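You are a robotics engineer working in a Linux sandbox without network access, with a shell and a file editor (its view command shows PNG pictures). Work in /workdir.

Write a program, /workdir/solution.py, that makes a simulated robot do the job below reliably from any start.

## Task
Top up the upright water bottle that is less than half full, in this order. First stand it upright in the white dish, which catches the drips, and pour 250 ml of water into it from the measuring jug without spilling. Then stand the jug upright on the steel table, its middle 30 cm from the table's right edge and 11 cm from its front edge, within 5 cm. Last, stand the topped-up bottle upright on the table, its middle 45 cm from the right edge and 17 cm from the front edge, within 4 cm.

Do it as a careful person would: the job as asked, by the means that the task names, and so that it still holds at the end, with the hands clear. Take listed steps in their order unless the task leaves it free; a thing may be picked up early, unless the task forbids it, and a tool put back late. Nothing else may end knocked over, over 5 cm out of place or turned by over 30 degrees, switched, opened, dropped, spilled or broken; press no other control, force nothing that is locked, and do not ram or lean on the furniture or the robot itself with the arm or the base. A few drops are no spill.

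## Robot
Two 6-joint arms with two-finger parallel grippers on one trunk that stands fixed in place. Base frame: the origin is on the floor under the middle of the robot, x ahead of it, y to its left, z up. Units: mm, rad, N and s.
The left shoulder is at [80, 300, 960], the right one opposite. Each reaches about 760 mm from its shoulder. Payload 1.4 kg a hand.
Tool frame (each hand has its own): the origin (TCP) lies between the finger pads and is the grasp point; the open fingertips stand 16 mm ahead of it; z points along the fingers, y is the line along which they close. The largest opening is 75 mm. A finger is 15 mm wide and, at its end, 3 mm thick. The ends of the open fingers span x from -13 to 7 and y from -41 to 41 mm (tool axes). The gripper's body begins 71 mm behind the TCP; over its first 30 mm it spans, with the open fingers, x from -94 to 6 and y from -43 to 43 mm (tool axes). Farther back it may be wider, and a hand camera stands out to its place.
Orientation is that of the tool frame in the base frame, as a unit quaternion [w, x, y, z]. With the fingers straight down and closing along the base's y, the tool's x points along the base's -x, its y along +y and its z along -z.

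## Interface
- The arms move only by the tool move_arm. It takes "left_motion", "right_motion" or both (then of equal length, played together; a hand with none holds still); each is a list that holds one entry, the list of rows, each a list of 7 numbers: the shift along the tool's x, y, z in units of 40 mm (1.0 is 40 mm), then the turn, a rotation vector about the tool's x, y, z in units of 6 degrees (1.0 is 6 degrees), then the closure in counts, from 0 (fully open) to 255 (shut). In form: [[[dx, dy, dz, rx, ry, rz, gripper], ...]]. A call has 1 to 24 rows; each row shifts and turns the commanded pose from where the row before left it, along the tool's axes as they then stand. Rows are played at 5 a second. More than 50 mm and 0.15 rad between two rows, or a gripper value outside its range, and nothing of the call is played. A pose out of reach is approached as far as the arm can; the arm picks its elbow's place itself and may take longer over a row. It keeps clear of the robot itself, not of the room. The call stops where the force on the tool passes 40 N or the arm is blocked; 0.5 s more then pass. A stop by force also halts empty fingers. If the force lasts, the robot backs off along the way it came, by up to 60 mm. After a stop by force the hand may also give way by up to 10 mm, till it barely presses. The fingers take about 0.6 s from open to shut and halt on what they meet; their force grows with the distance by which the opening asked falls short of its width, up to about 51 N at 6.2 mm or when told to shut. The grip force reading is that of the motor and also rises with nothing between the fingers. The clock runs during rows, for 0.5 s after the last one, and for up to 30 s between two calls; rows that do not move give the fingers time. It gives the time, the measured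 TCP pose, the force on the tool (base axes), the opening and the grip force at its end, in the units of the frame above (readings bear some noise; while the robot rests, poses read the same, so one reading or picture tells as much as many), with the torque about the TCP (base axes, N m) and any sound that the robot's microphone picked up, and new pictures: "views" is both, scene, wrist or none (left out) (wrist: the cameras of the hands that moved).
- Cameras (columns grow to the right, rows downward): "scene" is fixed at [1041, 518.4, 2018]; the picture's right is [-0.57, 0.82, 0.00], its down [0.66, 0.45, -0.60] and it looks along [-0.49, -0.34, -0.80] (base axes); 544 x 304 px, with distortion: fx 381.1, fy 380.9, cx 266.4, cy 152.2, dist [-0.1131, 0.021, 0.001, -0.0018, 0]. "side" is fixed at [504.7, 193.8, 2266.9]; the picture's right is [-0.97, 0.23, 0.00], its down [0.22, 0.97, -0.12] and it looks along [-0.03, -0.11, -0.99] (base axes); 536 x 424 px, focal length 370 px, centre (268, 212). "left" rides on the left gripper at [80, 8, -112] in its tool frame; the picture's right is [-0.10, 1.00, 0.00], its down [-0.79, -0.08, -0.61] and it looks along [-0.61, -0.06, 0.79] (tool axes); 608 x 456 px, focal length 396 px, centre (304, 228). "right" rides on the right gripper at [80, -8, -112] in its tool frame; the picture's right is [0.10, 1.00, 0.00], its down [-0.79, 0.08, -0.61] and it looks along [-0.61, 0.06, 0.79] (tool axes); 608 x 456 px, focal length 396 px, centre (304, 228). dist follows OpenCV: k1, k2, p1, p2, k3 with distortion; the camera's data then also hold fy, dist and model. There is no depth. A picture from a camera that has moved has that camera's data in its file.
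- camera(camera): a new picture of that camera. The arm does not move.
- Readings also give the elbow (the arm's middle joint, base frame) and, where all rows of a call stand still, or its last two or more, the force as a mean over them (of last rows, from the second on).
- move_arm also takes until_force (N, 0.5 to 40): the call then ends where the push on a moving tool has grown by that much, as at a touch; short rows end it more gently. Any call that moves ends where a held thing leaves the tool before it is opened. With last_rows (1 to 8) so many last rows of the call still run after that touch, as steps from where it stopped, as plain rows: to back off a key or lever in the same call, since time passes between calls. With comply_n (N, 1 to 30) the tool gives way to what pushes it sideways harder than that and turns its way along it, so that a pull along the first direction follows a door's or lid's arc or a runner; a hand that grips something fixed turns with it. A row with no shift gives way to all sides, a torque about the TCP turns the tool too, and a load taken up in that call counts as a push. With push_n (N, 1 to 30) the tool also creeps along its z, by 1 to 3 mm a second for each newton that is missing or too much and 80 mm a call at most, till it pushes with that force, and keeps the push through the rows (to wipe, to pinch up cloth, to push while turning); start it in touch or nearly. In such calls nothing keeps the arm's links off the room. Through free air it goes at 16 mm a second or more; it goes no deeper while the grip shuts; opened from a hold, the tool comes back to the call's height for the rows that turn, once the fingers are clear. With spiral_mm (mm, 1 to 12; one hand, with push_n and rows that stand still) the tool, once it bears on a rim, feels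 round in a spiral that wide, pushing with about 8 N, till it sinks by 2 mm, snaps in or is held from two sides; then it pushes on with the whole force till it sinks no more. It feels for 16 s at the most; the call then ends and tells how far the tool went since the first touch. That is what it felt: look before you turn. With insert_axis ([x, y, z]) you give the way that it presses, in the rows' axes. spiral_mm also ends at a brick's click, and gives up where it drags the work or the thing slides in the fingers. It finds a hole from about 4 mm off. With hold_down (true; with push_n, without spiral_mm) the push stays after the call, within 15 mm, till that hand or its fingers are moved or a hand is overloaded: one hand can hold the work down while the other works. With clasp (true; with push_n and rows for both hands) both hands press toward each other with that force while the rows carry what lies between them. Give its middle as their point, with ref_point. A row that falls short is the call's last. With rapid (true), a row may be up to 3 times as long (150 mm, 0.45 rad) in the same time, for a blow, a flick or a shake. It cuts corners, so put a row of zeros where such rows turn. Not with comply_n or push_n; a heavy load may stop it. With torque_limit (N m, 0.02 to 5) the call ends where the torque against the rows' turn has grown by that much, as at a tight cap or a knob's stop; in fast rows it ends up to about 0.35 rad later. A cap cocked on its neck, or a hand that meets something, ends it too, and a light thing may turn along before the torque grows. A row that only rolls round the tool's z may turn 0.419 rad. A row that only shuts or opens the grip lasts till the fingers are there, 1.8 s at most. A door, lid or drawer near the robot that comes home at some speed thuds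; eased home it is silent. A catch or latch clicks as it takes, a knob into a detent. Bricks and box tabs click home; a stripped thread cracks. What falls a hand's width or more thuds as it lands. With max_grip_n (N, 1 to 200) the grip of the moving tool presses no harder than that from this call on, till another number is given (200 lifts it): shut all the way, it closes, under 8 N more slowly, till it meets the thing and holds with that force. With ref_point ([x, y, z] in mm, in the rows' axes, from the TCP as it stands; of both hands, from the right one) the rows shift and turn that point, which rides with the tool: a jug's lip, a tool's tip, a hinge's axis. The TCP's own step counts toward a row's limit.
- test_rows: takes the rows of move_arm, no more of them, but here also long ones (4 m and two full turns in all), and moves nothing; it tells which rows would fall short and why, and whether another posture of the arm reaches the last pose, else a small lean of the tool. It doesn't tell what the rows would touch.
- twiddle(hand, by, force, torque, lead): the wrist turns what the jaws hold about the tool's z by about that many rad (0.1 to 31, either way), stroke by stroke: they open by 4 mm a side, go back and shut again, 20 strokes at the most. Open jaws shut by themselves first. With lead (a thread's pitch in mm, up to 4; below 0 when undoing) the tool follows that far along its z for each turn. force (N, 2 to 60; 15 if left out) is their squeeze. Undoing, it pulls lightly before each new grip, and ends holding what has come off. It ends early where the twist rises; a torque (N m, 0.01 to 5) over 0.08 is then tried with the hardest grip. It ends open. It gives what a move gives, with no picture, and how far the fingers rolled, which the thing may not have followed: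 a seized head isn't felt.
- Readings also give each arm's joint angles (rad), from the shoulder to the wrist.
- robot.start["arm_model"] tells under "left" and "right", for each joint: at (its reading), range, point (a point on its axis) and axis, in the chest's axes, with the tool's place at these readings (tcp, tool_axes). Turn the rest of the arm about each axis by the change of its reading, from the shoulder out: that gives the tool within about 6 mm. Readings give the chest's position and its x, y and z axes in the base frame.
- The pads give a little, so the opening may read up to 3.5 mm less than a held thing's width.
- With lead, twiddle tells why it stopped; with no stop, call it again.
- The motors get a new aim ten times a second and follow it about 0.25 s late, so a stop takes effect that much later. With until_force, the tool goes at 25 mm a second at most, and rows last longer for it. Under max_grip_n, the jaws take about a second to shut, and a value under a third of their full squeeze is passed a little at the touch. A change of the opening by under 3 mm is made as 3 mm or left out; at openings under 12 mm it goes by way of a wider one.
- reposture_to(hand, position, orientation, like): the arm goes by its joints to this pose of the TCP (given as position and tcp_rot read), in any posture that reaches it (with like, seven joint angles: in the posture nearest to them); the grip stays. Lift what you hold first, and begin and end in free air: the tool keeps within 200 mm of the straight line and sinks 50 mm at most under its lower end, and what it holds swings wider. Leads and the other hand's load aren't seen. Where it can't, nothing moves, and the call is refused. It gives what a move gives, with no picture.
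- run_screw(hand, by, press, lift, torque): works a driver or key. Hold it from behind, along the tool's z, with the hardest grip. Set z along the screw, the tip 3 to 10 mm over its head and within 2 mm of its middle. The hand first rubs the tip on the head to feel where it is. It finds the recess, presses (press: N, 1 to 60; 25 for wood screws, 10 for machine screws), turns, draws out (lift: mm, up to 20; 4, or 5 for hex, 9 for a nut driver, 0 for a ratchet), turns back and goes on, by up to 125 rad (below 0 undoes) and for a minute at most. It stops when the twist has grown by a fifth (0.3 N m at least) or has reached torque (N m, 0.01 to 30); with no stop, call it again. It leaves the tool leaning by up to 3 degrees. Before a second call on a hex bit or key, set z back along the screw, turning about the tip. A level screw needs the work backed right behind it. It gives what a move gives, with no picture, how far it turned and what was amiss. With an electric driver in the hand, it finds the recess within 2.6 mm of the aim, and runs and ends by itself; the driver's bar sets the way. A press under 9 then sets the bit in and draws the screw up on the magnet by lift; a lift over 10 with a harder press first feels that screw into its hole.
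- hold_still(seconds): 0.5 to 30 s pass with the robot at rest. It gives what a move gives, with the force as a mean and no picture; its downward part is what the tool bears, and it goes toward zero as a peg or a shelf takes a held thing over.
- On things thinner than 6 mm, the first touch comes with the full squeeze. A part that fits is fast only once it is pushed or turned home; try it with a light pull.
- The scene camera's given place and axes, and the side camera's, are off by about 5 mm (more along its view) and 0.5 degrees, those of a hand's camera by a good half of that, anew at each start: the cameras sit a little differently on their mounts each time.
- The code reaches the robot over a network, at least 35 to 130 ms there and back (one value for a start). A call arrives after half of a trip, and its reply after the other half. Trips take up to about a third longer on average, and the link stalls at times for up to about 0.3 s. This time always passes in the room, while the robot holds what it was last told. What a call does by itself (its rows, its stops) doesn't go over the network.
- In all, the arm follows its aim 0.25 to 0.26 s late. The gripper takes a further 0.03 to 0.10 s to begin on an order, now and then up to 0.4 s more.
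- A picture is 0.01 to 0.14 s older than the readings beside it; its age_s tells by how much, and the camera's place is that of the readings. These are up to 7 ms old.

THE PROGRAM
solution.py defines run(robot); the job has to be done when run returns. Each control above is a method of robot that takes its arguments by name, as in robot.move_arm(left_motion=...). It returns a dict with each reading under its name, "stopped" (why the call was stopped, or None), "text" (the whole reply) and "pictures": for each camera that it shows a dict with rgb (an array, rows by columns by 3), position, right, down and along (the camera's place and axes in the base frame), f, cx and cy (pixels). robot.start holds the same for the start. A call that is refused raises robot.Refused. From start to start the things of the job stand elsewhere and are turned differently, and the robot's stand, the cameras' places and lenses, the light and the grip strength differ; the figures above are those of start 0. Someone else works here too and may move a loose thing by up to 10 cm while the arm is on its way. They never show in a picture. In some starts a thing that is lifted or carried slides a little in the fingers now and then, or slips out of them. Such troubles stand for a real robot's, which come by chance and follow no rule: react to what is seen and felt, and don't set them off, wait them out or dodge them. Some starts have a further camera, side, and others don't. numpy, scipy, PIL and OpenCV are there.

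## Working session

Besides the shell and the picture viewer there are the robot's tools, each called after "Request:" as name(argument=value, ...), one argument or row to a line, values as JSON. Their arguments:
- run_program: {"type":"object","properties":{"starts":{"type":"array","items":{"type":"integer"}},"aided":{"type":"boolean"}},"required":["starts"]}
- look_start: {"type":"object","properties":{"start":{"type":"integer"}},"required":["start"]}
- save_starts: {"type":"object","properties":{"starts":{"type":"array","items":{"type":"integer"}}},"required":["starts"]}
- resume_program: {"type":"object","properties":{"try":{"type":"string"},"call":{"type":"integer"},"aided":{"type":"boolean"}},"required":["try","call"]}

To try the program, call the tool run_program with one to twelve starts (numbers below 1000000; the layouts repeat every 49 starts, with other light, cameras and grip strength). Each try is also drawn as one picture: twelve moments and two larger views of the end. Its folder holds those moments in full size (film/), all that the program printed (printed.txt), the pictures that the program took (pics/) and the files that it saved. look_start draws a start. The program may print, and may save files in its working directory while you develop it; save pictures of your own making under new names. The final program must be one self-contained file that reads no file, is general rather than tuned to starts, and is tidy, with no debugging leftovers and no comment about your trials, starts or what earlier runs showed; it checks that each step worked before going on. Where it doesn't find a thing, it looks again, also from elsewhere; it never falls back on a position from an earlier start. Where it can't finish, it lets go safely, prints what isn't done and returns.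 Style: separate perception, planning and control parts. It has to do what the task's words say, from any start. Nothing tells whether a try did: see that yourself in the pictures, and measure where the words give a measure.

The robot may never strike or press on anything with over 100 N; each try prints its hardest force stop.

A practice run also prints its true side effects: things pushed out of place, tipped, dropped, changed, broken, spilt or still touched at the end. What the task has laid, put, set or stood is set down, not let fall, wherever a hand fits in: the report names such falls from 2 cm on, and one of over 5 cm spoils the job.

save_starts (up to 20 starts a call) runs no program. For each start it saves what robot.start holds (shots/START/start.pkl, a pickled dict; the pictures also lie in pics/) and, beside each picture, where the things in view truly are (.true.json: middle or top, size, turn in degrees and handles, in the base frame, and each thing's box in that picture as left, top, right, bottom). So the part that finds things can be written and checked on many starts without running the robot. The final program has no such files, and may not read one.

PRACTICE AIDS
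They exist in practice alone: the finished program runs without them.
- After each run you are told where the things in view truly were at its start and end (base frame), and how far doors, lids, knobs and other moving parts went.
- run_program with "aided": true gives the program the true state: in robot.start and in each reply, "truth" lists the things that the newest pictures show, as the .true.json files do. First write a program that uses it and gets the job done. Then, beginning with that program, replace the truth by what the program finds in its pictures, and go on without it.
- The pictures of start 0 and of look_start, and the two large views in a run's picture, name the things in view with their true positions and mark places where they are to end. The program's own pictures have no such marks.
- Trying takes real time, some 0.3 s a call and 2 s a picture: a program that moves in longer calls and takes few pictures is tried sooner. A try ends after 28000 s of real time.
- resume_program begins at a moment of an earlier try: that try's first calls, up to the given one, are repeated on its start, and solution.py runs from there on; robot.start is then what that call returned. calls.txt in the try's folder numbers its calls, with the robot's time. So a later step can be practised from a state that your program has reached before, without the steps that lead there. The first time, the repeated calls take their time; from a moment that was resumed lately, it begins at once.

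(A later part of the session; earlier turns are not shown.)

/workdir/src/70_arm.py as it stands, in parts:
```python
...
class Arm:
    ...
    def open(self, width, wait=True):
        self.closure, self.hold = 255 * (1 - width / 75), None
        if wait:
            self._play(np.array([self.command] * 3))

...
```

View /workdir/v/a.png

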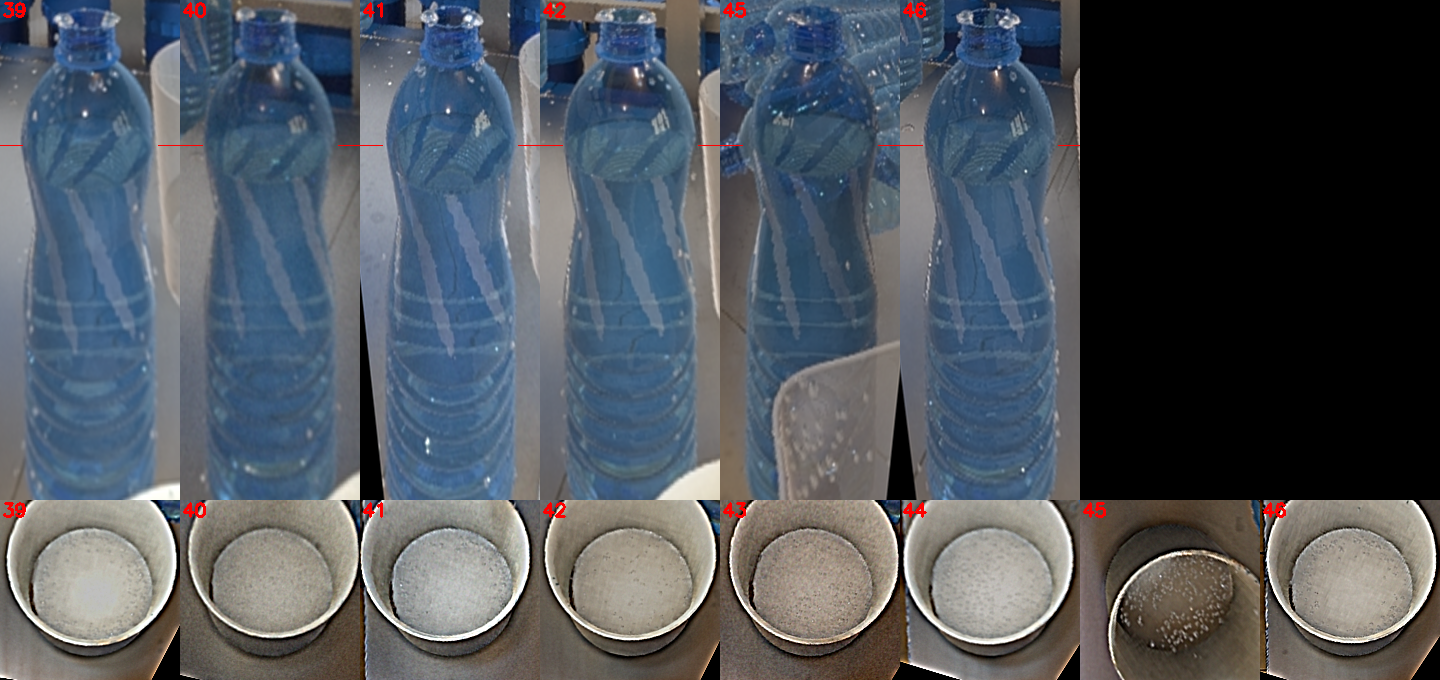

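Request:
run_program(
  starts=[47,48,1001,1012,1023,1034,1045,1056],
)

```text
start 47: the program ran to its end; ended at 250 s after 248 calls; force stops 0; side effects: none; picture: runs/029_start47/film.png
truly, at the start (base frame, mm): part-filled water bottle middle [621.0, 187.0, 1007.0], turned 11.0 degrees; dish top [534.0, 56.0, 894.0], turned -78.0 degrees; measuring jug middle [600.0, -197.0, 962.0], turned -131.0 degrees; filling table apron top [585.0, 170.0, 890.0], turned -90.0 degrees; white plastic dish middle [534.0, 56.0, 910.0], turned -78.0 degrees; sediment filter bowl middle [664.0, -577.0, 756.0], turned -90.0 degrees
truly, at the end (base frame, mm): part-filled water bottle middle [650.0, -32.0, 1007.0], turned -1.0 degrees; dish top [534.0, 56.0, 894.0], turned -78.0 degrees; measuring jug middle [587.0, -184.0, 962.0], turned -76.0 degrees; filling table apron top [585.0, 170.0, 890.0], turned -90.0 degrees; white plastic dish middle [534.0, 56.0, 910.0], turned -78.0 degrees; plastic bottle middle [845.0, 125.0, 963.0], turned -107.0 degrees; plastic bottle middle [896.0, 61.0, 922.0], turned -109.0 degrees; plastic bottle middle [906.0, 6.0, 957.0], turned 100.0 degrees; plastic bottle middle [926.0, -117.0, 900.0], turned -105.0 degrees; plastic bottle middle [980.0, 152.0, 1040.0], turned 64.0 degrees; plastic bottle middle [930.0, 265.0, 1032.0], turned -97.0 degrees; plastic bottle middle [998.0, 134.0, 977.0], turned -117.0 degrees
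truly, parts that move: pump switch turns from 0 (shut) to 90 (open) degrees: -0 at the start, -0 to -0 on the way, -0 at the end; right filling tap turns from 0 (shut) to 90 (open) degrees: 90 at the start, 90 to 90 on the way, 90 at the end
Setback: the left arm stopped: stopped in row 4 (left hand): the held thing left the tool; the commanded pose is now the measured one
Done: poured 253 ml.

start 48: the program ran to its end; ended at 296 s after 270 calls; force stops 0; side effects: none; picture: runs/029_start48/film.png
truly, at the start (base frame, mm): part-filled water bottle middle [663.0, 113.0, 1007.0], turned -17.0 degrees; dish top [542.0, 86.0, 894.0], turned -177.0 degrees; measuring jug middle [689.0, -233.0, 962.0], turned 67.0 degrees; filling table apron top [585.0, 120.0, 890.0], turned -90.0 degrees; white plastic dish middle [542.0, 86.0, 910.0], turned -177.0 degrees; pump switch middle [634.0, -519.0, 1179.0], turned to -0.0 degrees (shut 0.0, open 90.0); sediment filter bowl middle [664.0, -627.0, 756.0], turned -90.0 degrees
truly, at the end (base frame, mm): part-filled water bottle middle [651.0, -72.0, 1007.0], turned -42.0 degrees; dish top [542.0, 86.0, 894.0], turned -177.0 degrees; measuring jug middle [589.0, -235.0, 962.0], turned -82.0 degrees; filling table apron top [585.0, 120.0, 890.0], turned -90.0 degrees; white plastic dish middle [542.0, 86.0, 910.0], turned -177.0 degrees; plastic bottle middle [845.0, 75.0, 963.0], turned -107.0 degrees; plastic bottle middle [896.0, 11.0, 922.0], turned -109.0 degrees; plastic bottle middle [930.0, 215.0, 1032.0], turned -97.0 degrees; plastic bottle middle [906.0, -44.0, 957.0], turned 100.0 degrees; plastic bottle middle [926.0, -167.0, 900.0], turned -105.0 degrees; pump switch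 middle [634.0, -519.0, 1179.0], turned to -0.0 degrees (shut 0.0, open 90.0); plastic bottle middle [980.0, 102.0, 1040.0], turned 64.0 degrees
truly, parts that move: pump switch turns from 0 (shut) to 90 (open) degrees: -0 at the start, -0 to -0 on the way, -0 at the end; right filling tap turns from 0 (shut) to 90 (open) degrees: 90 at the start, 90 to 90 on the way, 90 at the end
Done: poured 247 ml.

start 1001: the program ran to its end; ended at 214 s after 206 calls; force stops 0; side effects: none; picture: runs/029_start1001/film.png
truly, at the start (base frame, mm): part-filled water bottle middle [541.0, 88.0, 1007.0], turned 112.0 degrees; dish top [553.0, -40.0, 894.0], turned -86.0 degrees; measuring jug middle [527.0, -339.0, 962.0], turned -64.0 degrees; filling table apron top [535.0, 70.0, 890.0], turned -90.0 degrees; white plastic dish middle [553.0, -40.0, 910.0], turned -86.0 degrees
truly, at the end (base frame, mm): part-filled water bottle middle [604.0, -131.0, 1007.0], turned 89.0 degrees; dish top [553.0, -40.0, 894.0], turned -86.0 degrees; measuring jug middle [536.0, -286.0, 962.0], turned -85.0 degrees; filling table apron top [535.0, 70.0, 890.0], turned -90.0 degrees; white plastic dish middle [553.0, -40.0, 910.0], turned -86.0 degrees; plastic bottle middle [795.0, 25.0, 963.0], turned -107.0 degrees; plastic bottle middle [846.0, -39.0, 922.0], turned -109.0 degrees; plastic bottle middle [880.0, 165.0, 1032.0], turned -97.0 degrees; plastic bottle middle [856.0, -94.0, 957.0], turned 100.0 degrees; plastic bottle middle [876.0, -217.0, 900.0], turned -105.0 degrees; pump switch middle [584.0, -569.0, 1179.0], turned to -0.0 degrees (shut 0.0, open 90.0); plastic bottle middle [930.0, 52.0, 1040.0], turned 64.0 degrees
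truly, parts that move: pump switch turns from 0 (shut) to 90 (open) degrees: -0 at the start, -0 to -0 on the way, -0 at the end; right filling tap turns from 0 (shut) to 90 (open) degrees: 90 at the start, 90 to 90 on the way, 90 at the end
Done: poured 249 ml.

start 1012: the program ran to its end; ended at 276 s after 245 calls; force stops 0; side effects: none; picture: runs/029_start1012/film.png
truly, at the start (base frame, mm): part-filled water bottle middle [662.0, 138.0, 1007.0], turned 159.0 degrees; dish top [588.0, -28.0, 894.0], turned 96.0 degrees; measuring jug middle [638.0, -217.0, 962.0], turned -155.0 degrees; filling table apron top [585.0, 120.0, 890.0], turned -90.0 degrees; white plastic dish middle [588.0, -28.0, 910.0], turned 96.0 degrees; pump switch middle [634.0, -519.0, 1179.0], turned to -0.0 degrees (shut 0.0, open 90.0); sediment filter bowl middle [664.0, -627.0, 756.0], turned -90.0 degrees
truly, at the end (base frame, mm): part-filled water bottle middle [650.0, -74.0, 1007.0], turned 132.0 degrees; dish top [557.0, -8.0, 894.0], turned 102.0 degrees; measuring jug middle [586.0, -235.0, 962.0], turned -82.0 degrees; filling table apron top [585.0, 120.0, 890.0], turned -90.0 degrees; white plastic dish middle [557.0, -8.0, 910.0], turned 102.0 degrees; plastic bottle middle [845.0, 75.0, 963.0], turned -107.0 degrees; plastic bottle middle [896.0, 11.0, 922.0], turned -109.0 degrees; plastic bottle middle [930.0, 215.0, 1032.0], turned -97.0 degrees; plastic bottle middle [906.0, -44.0, 957.0], turned 100.0 degrees; plastic bottle middle [926.0, -167.0, 900.0], turned -105.0 degrees; plastic bottle middle [980.0, 102.0, 1040.0], turned 64.0 degrees; pump switch middle [634.0, -519.0, 1179.0], turned to -0.0 degrees (shut 0.0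, open 90.0)
truly, parts that move: pump switch turns from 0 (shut) to 90 (open) degrees: -0 at the start, -0 to -0 on the way, -0 at the end; right filling tap turns from 0 (shut) to 90 (open) degrees: 90 at the start, 90 to 90 on the way, 90 at the end
Done: poured 247 ml.

start 1023: the program ran to its end; ended at 263 s after 249 calls; force stops 0; side effects: none; picture: runs/029_start1023/film.png
truly, at the start (base frame, mm): part-filled water bottle middle [546.0, 117.0, 1007.0], turned -110.0 degrees; dish top [540.0, -3.0, 894.0], turned -175.0 degrees; measuring jug middle [502.0, -210.0, 962.0], turned 105.0 degrees; filling table apron top [535.0, 120.0, 890.0], turned -90.0 degrees; white plastic dish middle [540.0, -3.0, 910.0], turned -175.0 degrees
truly, at the end (base frame, mm): part-filled water bottle middle [609.0, -87.0, 1007.0], turned -140.0 degrees; dish top [540.0, -3.0, 894.0], turned -175.0 degrees; measuring jug middle [534.0, -234.0, 962.0], turned -79.0 degrees; filling table apron top [535.0, 120.0, 890.0], turned -90.0 degrees; white plastic dish middle [540.0, -3.0, 910.0], turned -175.0 degrees; plastic bottle middle [795.0, 75.0, 963.0], turned -107.0 degrees; plastic bottle middle [846.0, 11.0, 922.0], turned -109.0 degrees; plastic bottle middle [880.0, 215.0, 1032.0], turned -97.0 degrees; plastic bottle middle [856.0, -44.0, 957.0], turned 100.0 degrees; plastic bottle middle [876.0, -167.0, 900.0], turned -105.0 degrees; plastic bottle middle [930.0, 102.0, 1040.0], turned 64.0 degrees; pump switch middle [584.0, -519.0, 1179.0], turned to -0.0 degrees (shut 0.0, open 90.0); crushed bottle middle [959.0, 158.0, 1060.0], turned 82.0 degrees; plastic bottle middle [948.0, 84.0, 977.0], turned -117.0 degrees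; bottle cap middle [846.0, -244.0, 847.0], turned -90.0 degrees; plastic bottle middle [921.0, 248.0, 986.0], turned 78.0 degrees
truly, parts that move: pump switch turns from 0 (shut) to 90 (open) degrees: -0 at the start, -0 to -0 on the way, -0 at the end; right filling tap turns from 0 (shut) to 90 (open) degrees: 90 at the start, 90 to 90 on the way, 90 at the end
Done: poured 255 ml.

start 1034: the program ran to its end; ended at 274 s after 247 calls; force stops 0; side effects: none; picture: runs/029_start1034/film.png
truly, at the start (base frame, mm): part-filled water bottle middle [595.0, 133.0, 1007.0], turned 118.0 degrees; dish top [586.0, -54.0, 894.0], turned 179.0 degrees; measuring jug middle [560.0, -245.0, 962.0], turned 50.0 degrees; filling table apron top [535.0, 120.0, 890.0], turned -90.0 degrees; white plastic dish middle [586.0, -54.0, 910.0], turned 179.0 degrees
truly, at the end (base frame, mm): part-filled water bottle middle [616.0, -105.0, 1007.0], turned 84.0 degrees; dish top [571.0, -15.0, 894.0], turned 177.0 degrees; measuring jug middle [537.0, -235.0, 962.0], turned -81.0 degrees; filling table apron top [535.0, 120.0, 890.0], turned -90.0 degrees; white plastic dish middle [571.0, -15.0, 910.0], turned 177.0 degrees; plastic bottle middle [795.0, 75.0, 963.0], turned -107.0 degrees; plastic bottle middle [846.0, 11.0, 922.0], turned -109.0 degrees; plastic bottle middle [856.0, -44.0, 957.0], turned 100.0 degrees; plastic bottle middle [876.0, -167.0, 900.0], turned -105.0 degrees; pump switch middle [584.0, -519.0, 1179.0], turned to -0.0 degrees (shut 0.0, open 90.0); bottle cap middle [846.0, -244.0, 847.0], turned -90.0 degrees
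truly, parts that move: pump switch turns from 0 (shut) to 90 (open) degrees: -0 at the start, -0 to -0 on the way, -0 at the end; right filling tap turns from 0 (shut) to 90 (open) degrees: 90 at the start, 90 to 90 on the way, 90 at the end
Done: poured 257 ml.

start 1045: the program ran to its end; ended at 255 s after 250 calls; force stops 0; side effects: none; picture: runs/029_start1045/film.png
truly, at the start (base frame, mm): part-filled water bottle middle [600.0, 138.0, 1007.0], turned -110.0 degrees; dish top [619.0, 7.0, 894.0], turned 99.0 degrees; measuring jug middle [631.0, -180.0, 962.0], turned -27.0 degrees; white plastic dish middle [619.0, 7.0, 910.0], turned 99.0 degrees; pump switch middle [634.0, -519.0, 1179.0], turned to -0.0 degrees (shut 0.0, open 90.0); sediment filter bowl middle [664.0, -627.0, 756.0], turned -90.0 degrees
truly, at the end (base frame, mm): part-filled water bottle middle [656.0, -86.0, 1007.0], turned -145.0 degrees; dish top [590.0, -3.0, 894.0], turned 102.0 degrees; measuring jug middle [587.0, -231.0, 962.0], turned -81.0 degrees; filling table apron top [585.0, 120.0, 890.0], turned -90.0 degrees; white plastic dish middle [590.0, -3.0, 910.0], turned 102.0 degrees; plastic bottle middle [845.0, 75.0, 963.0], turned -107.0 degrees; plastic bottle middle [930.0, 215.0, 1032.0], turned -97.0 degrees; plastic bottle middle [896.0, 11.0, 922.0], turned -109.0 degrees; pump switch middle [634.0, -519.0, 1179.0], turned to -0.0 degrees (shut 0.0, open 90.0); plastic bottle middle [980.0, 102.0, 1040.0], turned 64.0 degrees; crushed bottle middle [1009.0, 158.0, 1060.0], turned 82.0 degrees; plastic bottle middle [971.0, 248.0, 986.0], turned 78.0 degrees; plastic bottle middle [906.0, -44.0, 957.0], turned 100.0 degrees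; plastic bottle middle [998.0, 84.0, 977.0], turned -117.0 degrees; plastic bottle middle [949.0, 175.0, 983.0], turned 79.0 degrees; plastic bottle middle [994.0, 211.0, 935.0], turned 84.0 degrees
truly, parts that move: pump switch turns from 0 (shut) to 90 (open) degrees: -0 at the start, -0 to -0 on the way, -0 at the end; right filling tap turns from 0 (shut) to 90 (open) degrees: 90 at the start, 90 to 90 on the way, 90 at the end
Done: poured 248 ml.

start 1056: the program ran to its end; ended at 272 s after 251 calls; force stops 0; side effects: none; picture: runs/029_start1056/film.png
truly, at the start (base frame, mm): part-filled water bottle middle [629.0, 128.0, 1007.0], turned -63.0 degrees; dish top [621.0, 7.0, 894.0], turned -4.0 degrees; measuring jug middle [655.0, -164.0, 962.0], turned -88.0 degrees; filling table apron top [585.0, 120.0, 890.0], turned -90.0 degrees; white plastic dish middle [621.0, 7.0, 910.0], turned -4.0 degrees; pump switch middle [634.0, -519.0, 1179.0], turned to -0.0 degrees (shut 0.0, open 90.0); sediment filter bowl middle [664.0, -627.0, 756.0], turned -90.0 degrees
truly, at the end (base frame, mm): part-filled water bottle middle [663.0, -84.0, 1007.0], turned -97.0 degrees; dish top [593.0, -9.0, 894.0], turned -10.0 degrees; measuring jug middle [586.0, -234.0, 962.0], turned -81.0 degrees; filling table apron top [585.0, 120.0, 890.0], turned -90.0 degrees; white plastic dish middle [593.0, -9.0, 910.0], turned -10.0 degrees; plastic bottle middle [845.0, 75.0, 963.0], turned -107.0 degrees; plastic bottle middle [896.0, 11.0, 922.0], turned -109.0 degrees; plastic bottle middle [930.0, 215.0, 1032.0], turned -97.0 degrees; plastic bottle middle [906.0, -44.0, 957.0], turned 100.0 degrees; plastic bottle middle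 [926.0, -167.0, 900.0], turned -105.0 degrees; plastic bottle middle [980.0, 102.0, 1040.0], turned 64.0 degrees; pump switch middle [634.0, -519.0, 1179.0], turned to -0.0 degrees (shut 0.0, open 90.0); bottle cap middle [896.0, -244.0, 847.0], turned -90.0 degrees; plastic bottle middle [971.0, 248.0, 986.0], turned 78.0 degrees; crushed bottle middle [1009.0, 158.0, 1060.0], turned 82.0 degrees; bottle cap middle [895.0, -278.0, 847.0], turned -90.0 degrees
truly, parts that move: pump switch turns from 0 (shut) to 90 (open) degrees: -0 at the start, -0 to -0 on the way, -0 at the end; right filling tap turns from 0 (shut) to 90 (open) degrees: 90 at the start, 90 to 90 on the way, 90 at the end
Done: poured 248 ml.
```

```bash
cd /workdir; cat >> facts.txt <<'E'
029_start47 600 -197 -131 587 -184 -76 650 -32 534 56 585 170 534 56
029_start48 689 -233 67 589 -235 -82 651 -72 542 86 585 120 542 86
029_start1001 527 -339 -64 536 -286 -85 604 -131 553 -40 535 70 553 -40
029_start1012 638 -217 -155 586 -235 -82 650 -74 557 -8 585 120 588 -28
029_start1023 502 -210 105 534 -234 -79 609 -87 540 -3 535 120 540 -3
029_start1034 560 -245 50 537 -235 -81 616 -105 571 -15 535 120 586 -54
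029_start1045 631 -180 -27 587 -231 -81 656 -86 590 -3 585 120 619 7
029_start1056 655 -164 -88 586 -234 -81 663 -84 593 -9 585 120 621 7
E
export OMP_NUM_THREADS=1 OPENBLAS_NUM_THREADS=1; time timeout 500 python3 t90.py 029; cmp solution.py /tmp/final_v1.py && echo same
```

```text
029_start47 [78.25] [48.75] lost 248 | bottle None  | off: bottle 5 jug 4 dish 0
029_start48 [79.0] [48.0] lost 260 | bottle 172.0 gain 265 | off: bottle 10 jug 6 dish 0
029_start1001 [78.5] [49.75] lost 242 | bottle None  | off: bottle 9 jug 6 dish 0
029_start1012 [78.75, 78.75] [49.25, 49.25, 49.5, 49.5, 50.0, 49.75] lost 246 | bottle 165.0 gain 244 | off: bottle 8 jug 5 dish 37
029_start1023 [78.25] [39.0, 48.25, 40.5, 46.75, 46.25] lost 268 | bottle 167.0 gain 250 | off: bottle 16 jug 4 dish 0
029_start1034 [78.5] [48.0] lost 256 | bottle None  | off: bottle 33 jug 5 dish 42
029_start1045 [78.5, 79.75] [49.25, 49.25, 49.0] lost 251 | bottle 166.0 gain 247 | off: bottle 13 jug 2 dish 31
029_start1056 [78.5, 79.25] [50.0, 50.25, 50.5, 50.5] lost 240 | bottle 168.0 gain 253 | off: bottle 18 jug 4 dish 32
same
real	0m48.211s
user	0m54.522s
sys	0m3.182s
```

View /workdir/v/a.png

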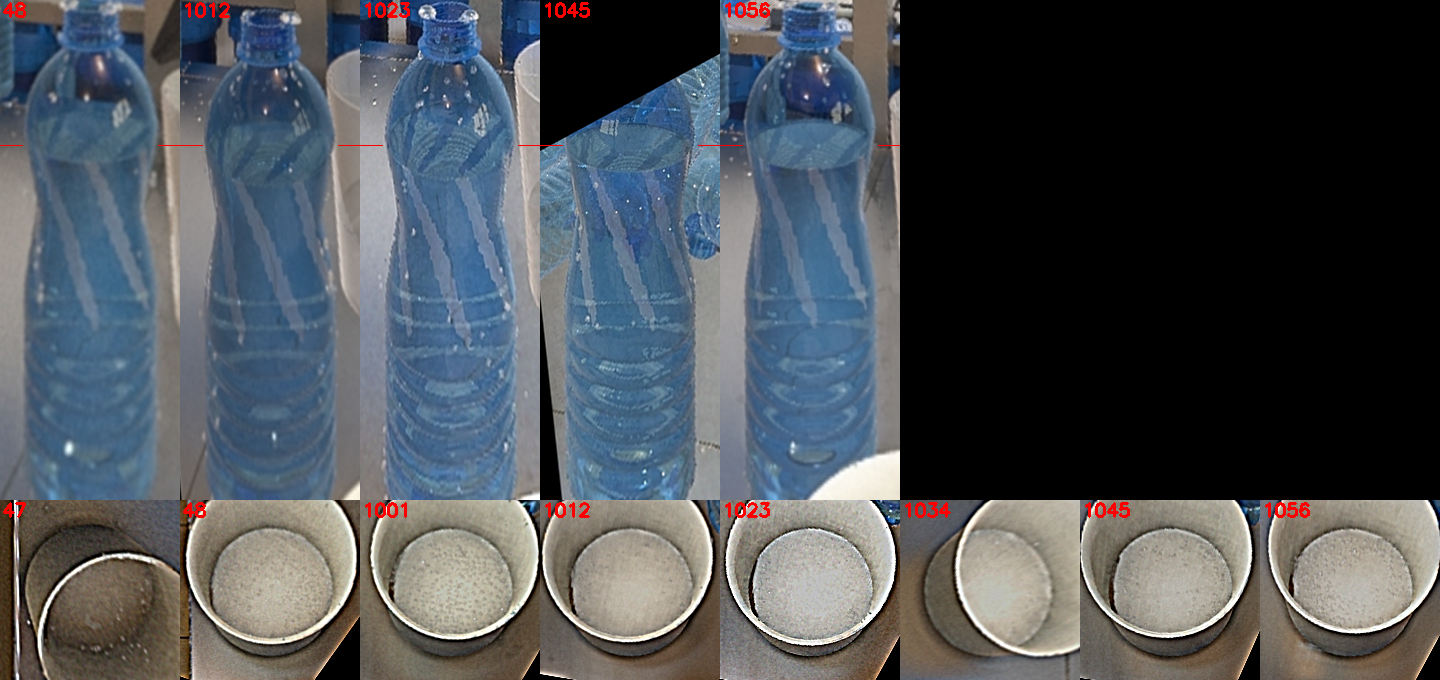

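View /workdir/runs/029_start1034/film.png

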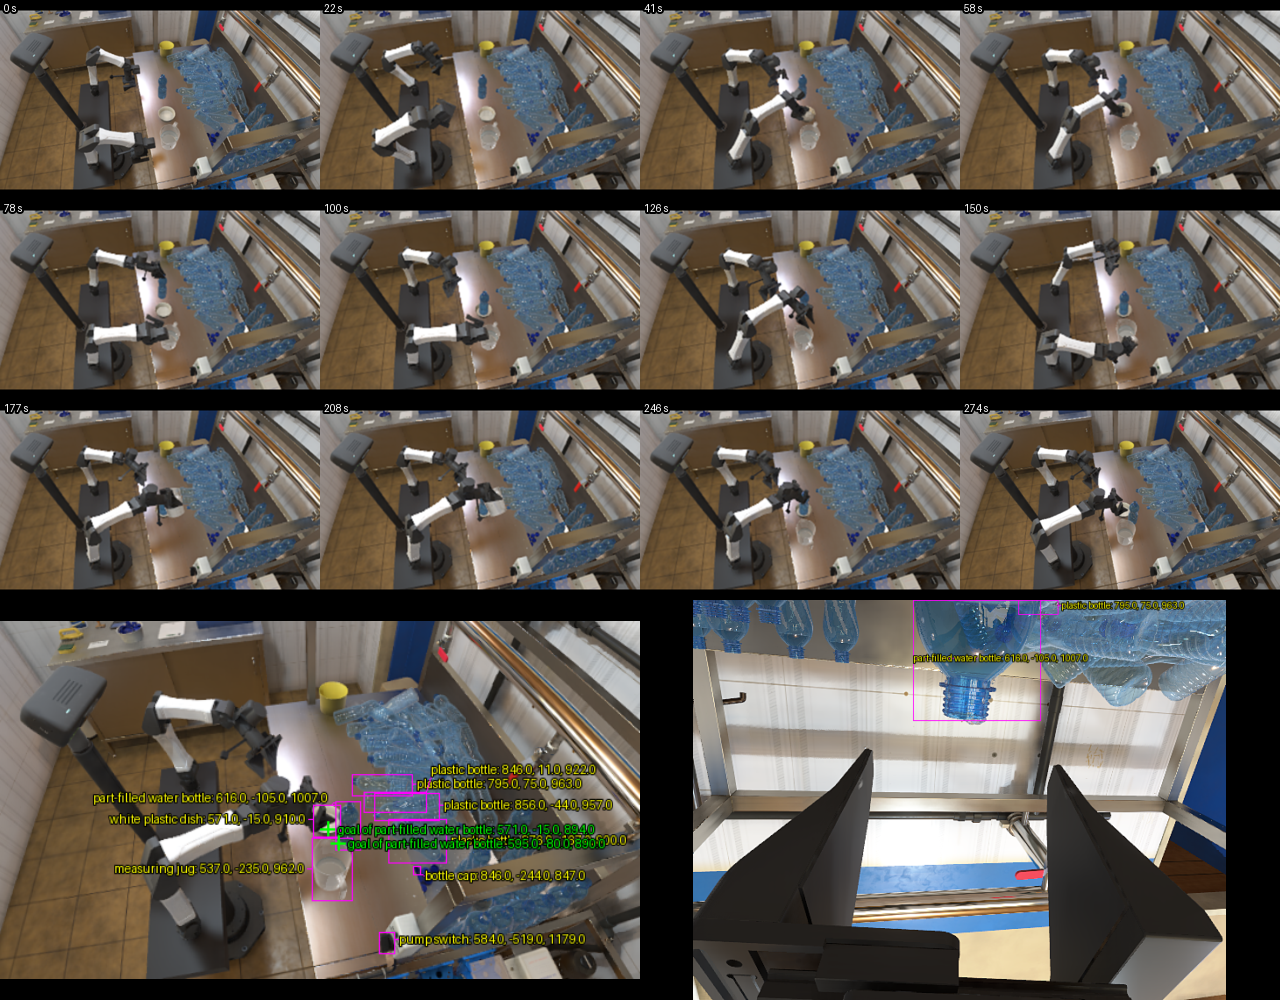

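```bash
cd /workdir; for r in 028_start40 028_start42 028_start45 029_start47; do echo "== $r"; awk '{k=substr($4,1,1); if(k!=p){if(n)printf "%s%d ",p,n; printf "[%d]",$2; n=0}; p=k; n++} END{printf "%s%d\n",p,n}' runs/$r/calls.txt | sed 's/\[[0-9]*\]c/c/g' | cut -c1-1500; done; python3 - <<'E'
import cv2,numpy as np
ims=[cv2.imread(f'/workdir/runs/{r}/film.png')[:600] for r in ('028_start40','028_start45')]
cv2.imwrite('/workdir/v/b.png',np.vstack(ims))
E
```

```text
== 028_start40
[1]m3 c1 [13]m1 c1 [18]m1 c1 [24]m1 c1 [28]m1 c1 [32]m2 c2 [38]m1 c2 [39]m4 c1 [50]m1 [50]r1 c1 [52]r4 [56]m3 c1 [64]m2 c2 [70]m1 c2 [72]m3 [76]r6 c1 [82]r3 c1 [85]r13 c1 [98]r2 c1 [100]r4 c2 [104]r1 c1 [105]r1 c1 [105]r1 c1 [106]r1 c1 [107]r1 c1 [108]r1 c1 [109]r1 c1 [110]r1 c1 [111]r1 c1 [112]r1 c1 [113]r1 c1 [114]r1 c1 [115]r1 c1 [115]r1 c1 [117]r1 c1 [117]r1 c1 [118]r1 c1 [119]r1 c1 [120]r1 c1 [121]r1 c1 [122]r1 c1 [123]r1 c1 [124]r1 c1 [125]r1 c1 [126]r1 c1 [127]r1 c1 [127]r1 c1 [128]r1 c1 [129]r1 c1 [130]r1 c1 [131]r1 c1 [132]r1 c1 [133]r1 c1 [134]r1 c1 [135]r3 c1 [137]r1 c1 [138]r7 c1 [145]r12 c1 [155]r3 [159]m3 c1 [165]m2 c2 [171]m1 c2 [172]m2 [177]r6 [181]m4 c1 [194]m1 c2 [197]m1 c2 [198]m2 [203]r7 c1 [210]r7 c1 [217]r4 [221]m3 c1
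== 028_start42
[1]m3 c1 [13]m1 c1 [19]m1 c1 [25]m1 c1 [28]m1 c1 [31]m2 c2 [38]m1 c2 [40]m4 [48]r1 [49]m4 c1 [63]m1 c2 [66]m1 c2 [68]m4 c1 [78]m2 c1 [81]m5 c1 [92]m2 c2 [98]m1 c2 [100]m9 c1 [117]m2 c2 [123]m1 c2 [125]m3 [129]r8 c1 [137]r3 c1 [141]r12 c1 [153]r3 c1 [157]r3 c2 [160]r1 c1 [160]r1 c1 [161]r1 c1 [162]r1 c1 [163]r1 c1 [164]r1 c1 [165]r1 c1 [166]r1 c1 [167]r1 c1 [168]r1 c1 [169]r1 c1 [170]r1 c1 [171]r1 c1 [172]r1 c1 [173]r1 c1 [174]r1 c1 [175]r1 c1 [176]r1 c1 [177]r1 c1 [178]r1 c1 [179]r1 c1 [180]r1 c1 [181]r1 c1 [182]r1 c1 [183]r1 c1 [184]r1 c1 [185]r1 c1 [186]r1 c1 [187]r1 c1 [188]r1 c1 [189]r1 c1 [190]r1 c1 [191]r1 c1 [192]r1 c1 [193]r3 c1 [195]r1 c1 [196]r8 c1 [204]r13 c1 [216]r3 [219]m3 c1 [226]m2 c2 [233]m1 c2 [235]m2 [239]r6 c1 [245]r5 c1 [250]r4 [255]m3 c1
== 028_start45
[1]m3 c1 [14]m1 c1 [19]m1 c1 [26]m1 c1 [29]m1 c1 [37]m3 c2 [45]m1 c2 [47]m6 c1 [56]m3 c1 [60]m3 c1 [63]m2 c1 [68]m2 c2 [73]m1 c2 [75]m4 c1 [85]m2 c1 [89]m1 c1 [92]m5 c1 [102]m2 c2 [107]m1 c2 [109]m10 c1 [131]m2 c2 [137]m1 c2 [139]m5 [144]r5 c1 [150]r4 c1 [154]r14 c1 [167]r3 c1 [171]r3 c2 [173]r1 c1 [174]r1 c1 [175]r1 c1 [176]r1 c1 [177]r1 c1 [178]r1 c1 [179]r1 c1 [180]r1 c1 [181]r1 c1 [182]r1 c1 [183]r1 c1 [184]r1 c1 [185]r1 c1 [186]r1 c1 [187]r1 c1 [188]r1 c1 [189]r1 c1 [190]r1 c1 [191]r1 c1 [192]r1 c1 [193]r1 c1 [194]r1 c1 [195]r1 c1 [196]r1 c1 [197]r1 c1 [197]r1 c1 [199]r1 c1 [200]r1 c1 [200]r1 c1 [201]r1 c1 [202]r1 c1 [203]r1 c1 [204]r1 c1 [205]r1 c1 [206]r3 c1 [209]r1 c1 [210]r8 c1 [219]r13 c1 [230]r3 [233]m3 c1 [243]m2 c2 [250]m1 c2 [252]m2 [257]r6 [263]m4 c1 [276]m1 c2 [279]m1 c2 [281]m2 [286]r7 c1 [293]r6 c1 [300]r4 [304]m3 c1
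== 029_start47
[1]m3 c1 [14]m1 c1 [21]m1 c1 [28]m1 c1 [32]m1 c1 [36]m2 c2 [42]m1 c2 [44]m4 [52]r1 [52]m4 c1 [67]m1 c2 [69]m1 c2 [71]m4 c1 [81]m2 c1 [84]m5 c1 [95]m2 c2 [102]m1 c2 [104]m2 [107]r8 c1 [115]r3 c1 [119]r20 c1 [136]r10 c1 [145]r3 c2 [148]r1 c1 [149]r1 c1 [150]r1 c1 [151]r1 c1 [152]r1 c1 [153]r1 c1 [154]r1 c1 [155]r1 c1 [156]r1 c1 [157]r1 c1 [157]r1 c1 [158]r1 c1 [159]r1 c1 [160]r1 c1 [161]r1 c1 [162]r1 c1 [163]r1 c1 [164]r1 c1 [165]r1 c1 [165]r1 c1 [166]r1 c1 [167]r1 c1 [168]r1 c1 [169]r1 c1 [170]r1 c1 [171]r1 c1 [172]r1 c1 [172]r1 c1 [173]r1 c1 [174]r1 c1 [175]r1 c1 [176]r1 c1 [177]r1 c1 [178]r1 c1 [179]r1 c1 [179]r3 c1 [182]r1 c1 [183]r8 c1 [192]r13 c1 [203]r3 [205]m3 c1 [214]m2 c2 [222]m1 c2 [224]m3 [229]r6 c1 [235]r8 c1 [242]r4 [246]m3 c1
```

```bash
cd /workdir; grep -H "Setback" runs/0{19,20,21,22,23,24,25,26,27,28,29}_start*/printed.txt | grep -v "left the tool\|has slid" | cut -c6-150; python3 - <<'E'
import glob,re
import numpy as np
# jumps of the true place (estimate minus error) of things that are not held
for d in sorted(glob.glob('runs/02[0-7]_start*')):
    last={};out=[]
    for l in open(d+'/log.txt'):
        if ' pic ' not in l: continue
        for m in re.finditer(r'(dish|bottle|jug)([*?]?)\[([^\]]*)\] err\[([^\]]*)\]',l):
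            p=np.array(m[3].split(),float)-np.array(m[4].split(),float)
            held=m[2]=='*'
            if m[1] in last and not held and not last[m[1]][1] and np.hypot(*(p-last[m[1]][0])[:2])>25 and float(l.split()[1])<400: out.append((m[1],l.split()[1],l.split()[5][:28],np.round(p-last[m[1]][0])[:2].tolist()))
            last[m[1]]=(p,held)
    out=[o for o in out if 'turn_jug' not in o[2] and 'run' not in o[2]]
    if out: print(d[5:],out)
E
```

```text
019_start6/printed.txt:Setback: the right hand can't get there
019_start6/printed.txt:Setback: the right hand can't get there
019_start6/printed.txt:Setback: the jug is not where it was
019_start6/printed.txt:Setback: the jug is not where it was
023_start179/printed.txt:Setback: the jug is not where it was
023_start179/printed.txt:Setback: the jug is not where it was
024_start214/printed.txt:Setback: the jug's lip is not to be seen
024_start224/printed.txt:Setback: the bottle has been moved
023_start179 [('dish', '55.8', 'look<check<move_dish<g', [-18.0, 25.0])]
024_start219 [('dish', '51.8', 'look<check<move_dish<g', [5.0, -98.0])]
025_start217 [('jug', '167.6', 'look<seek<find_things<g', [25.0, 47.0])]
025_start251 [('dish', '328.2', 'look<check<move_dish<g', [77.0, 73.0])]
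027_start344 [('jug', '164.3', 'look<seek<find_things<g', [50.0, -53.0])]
```

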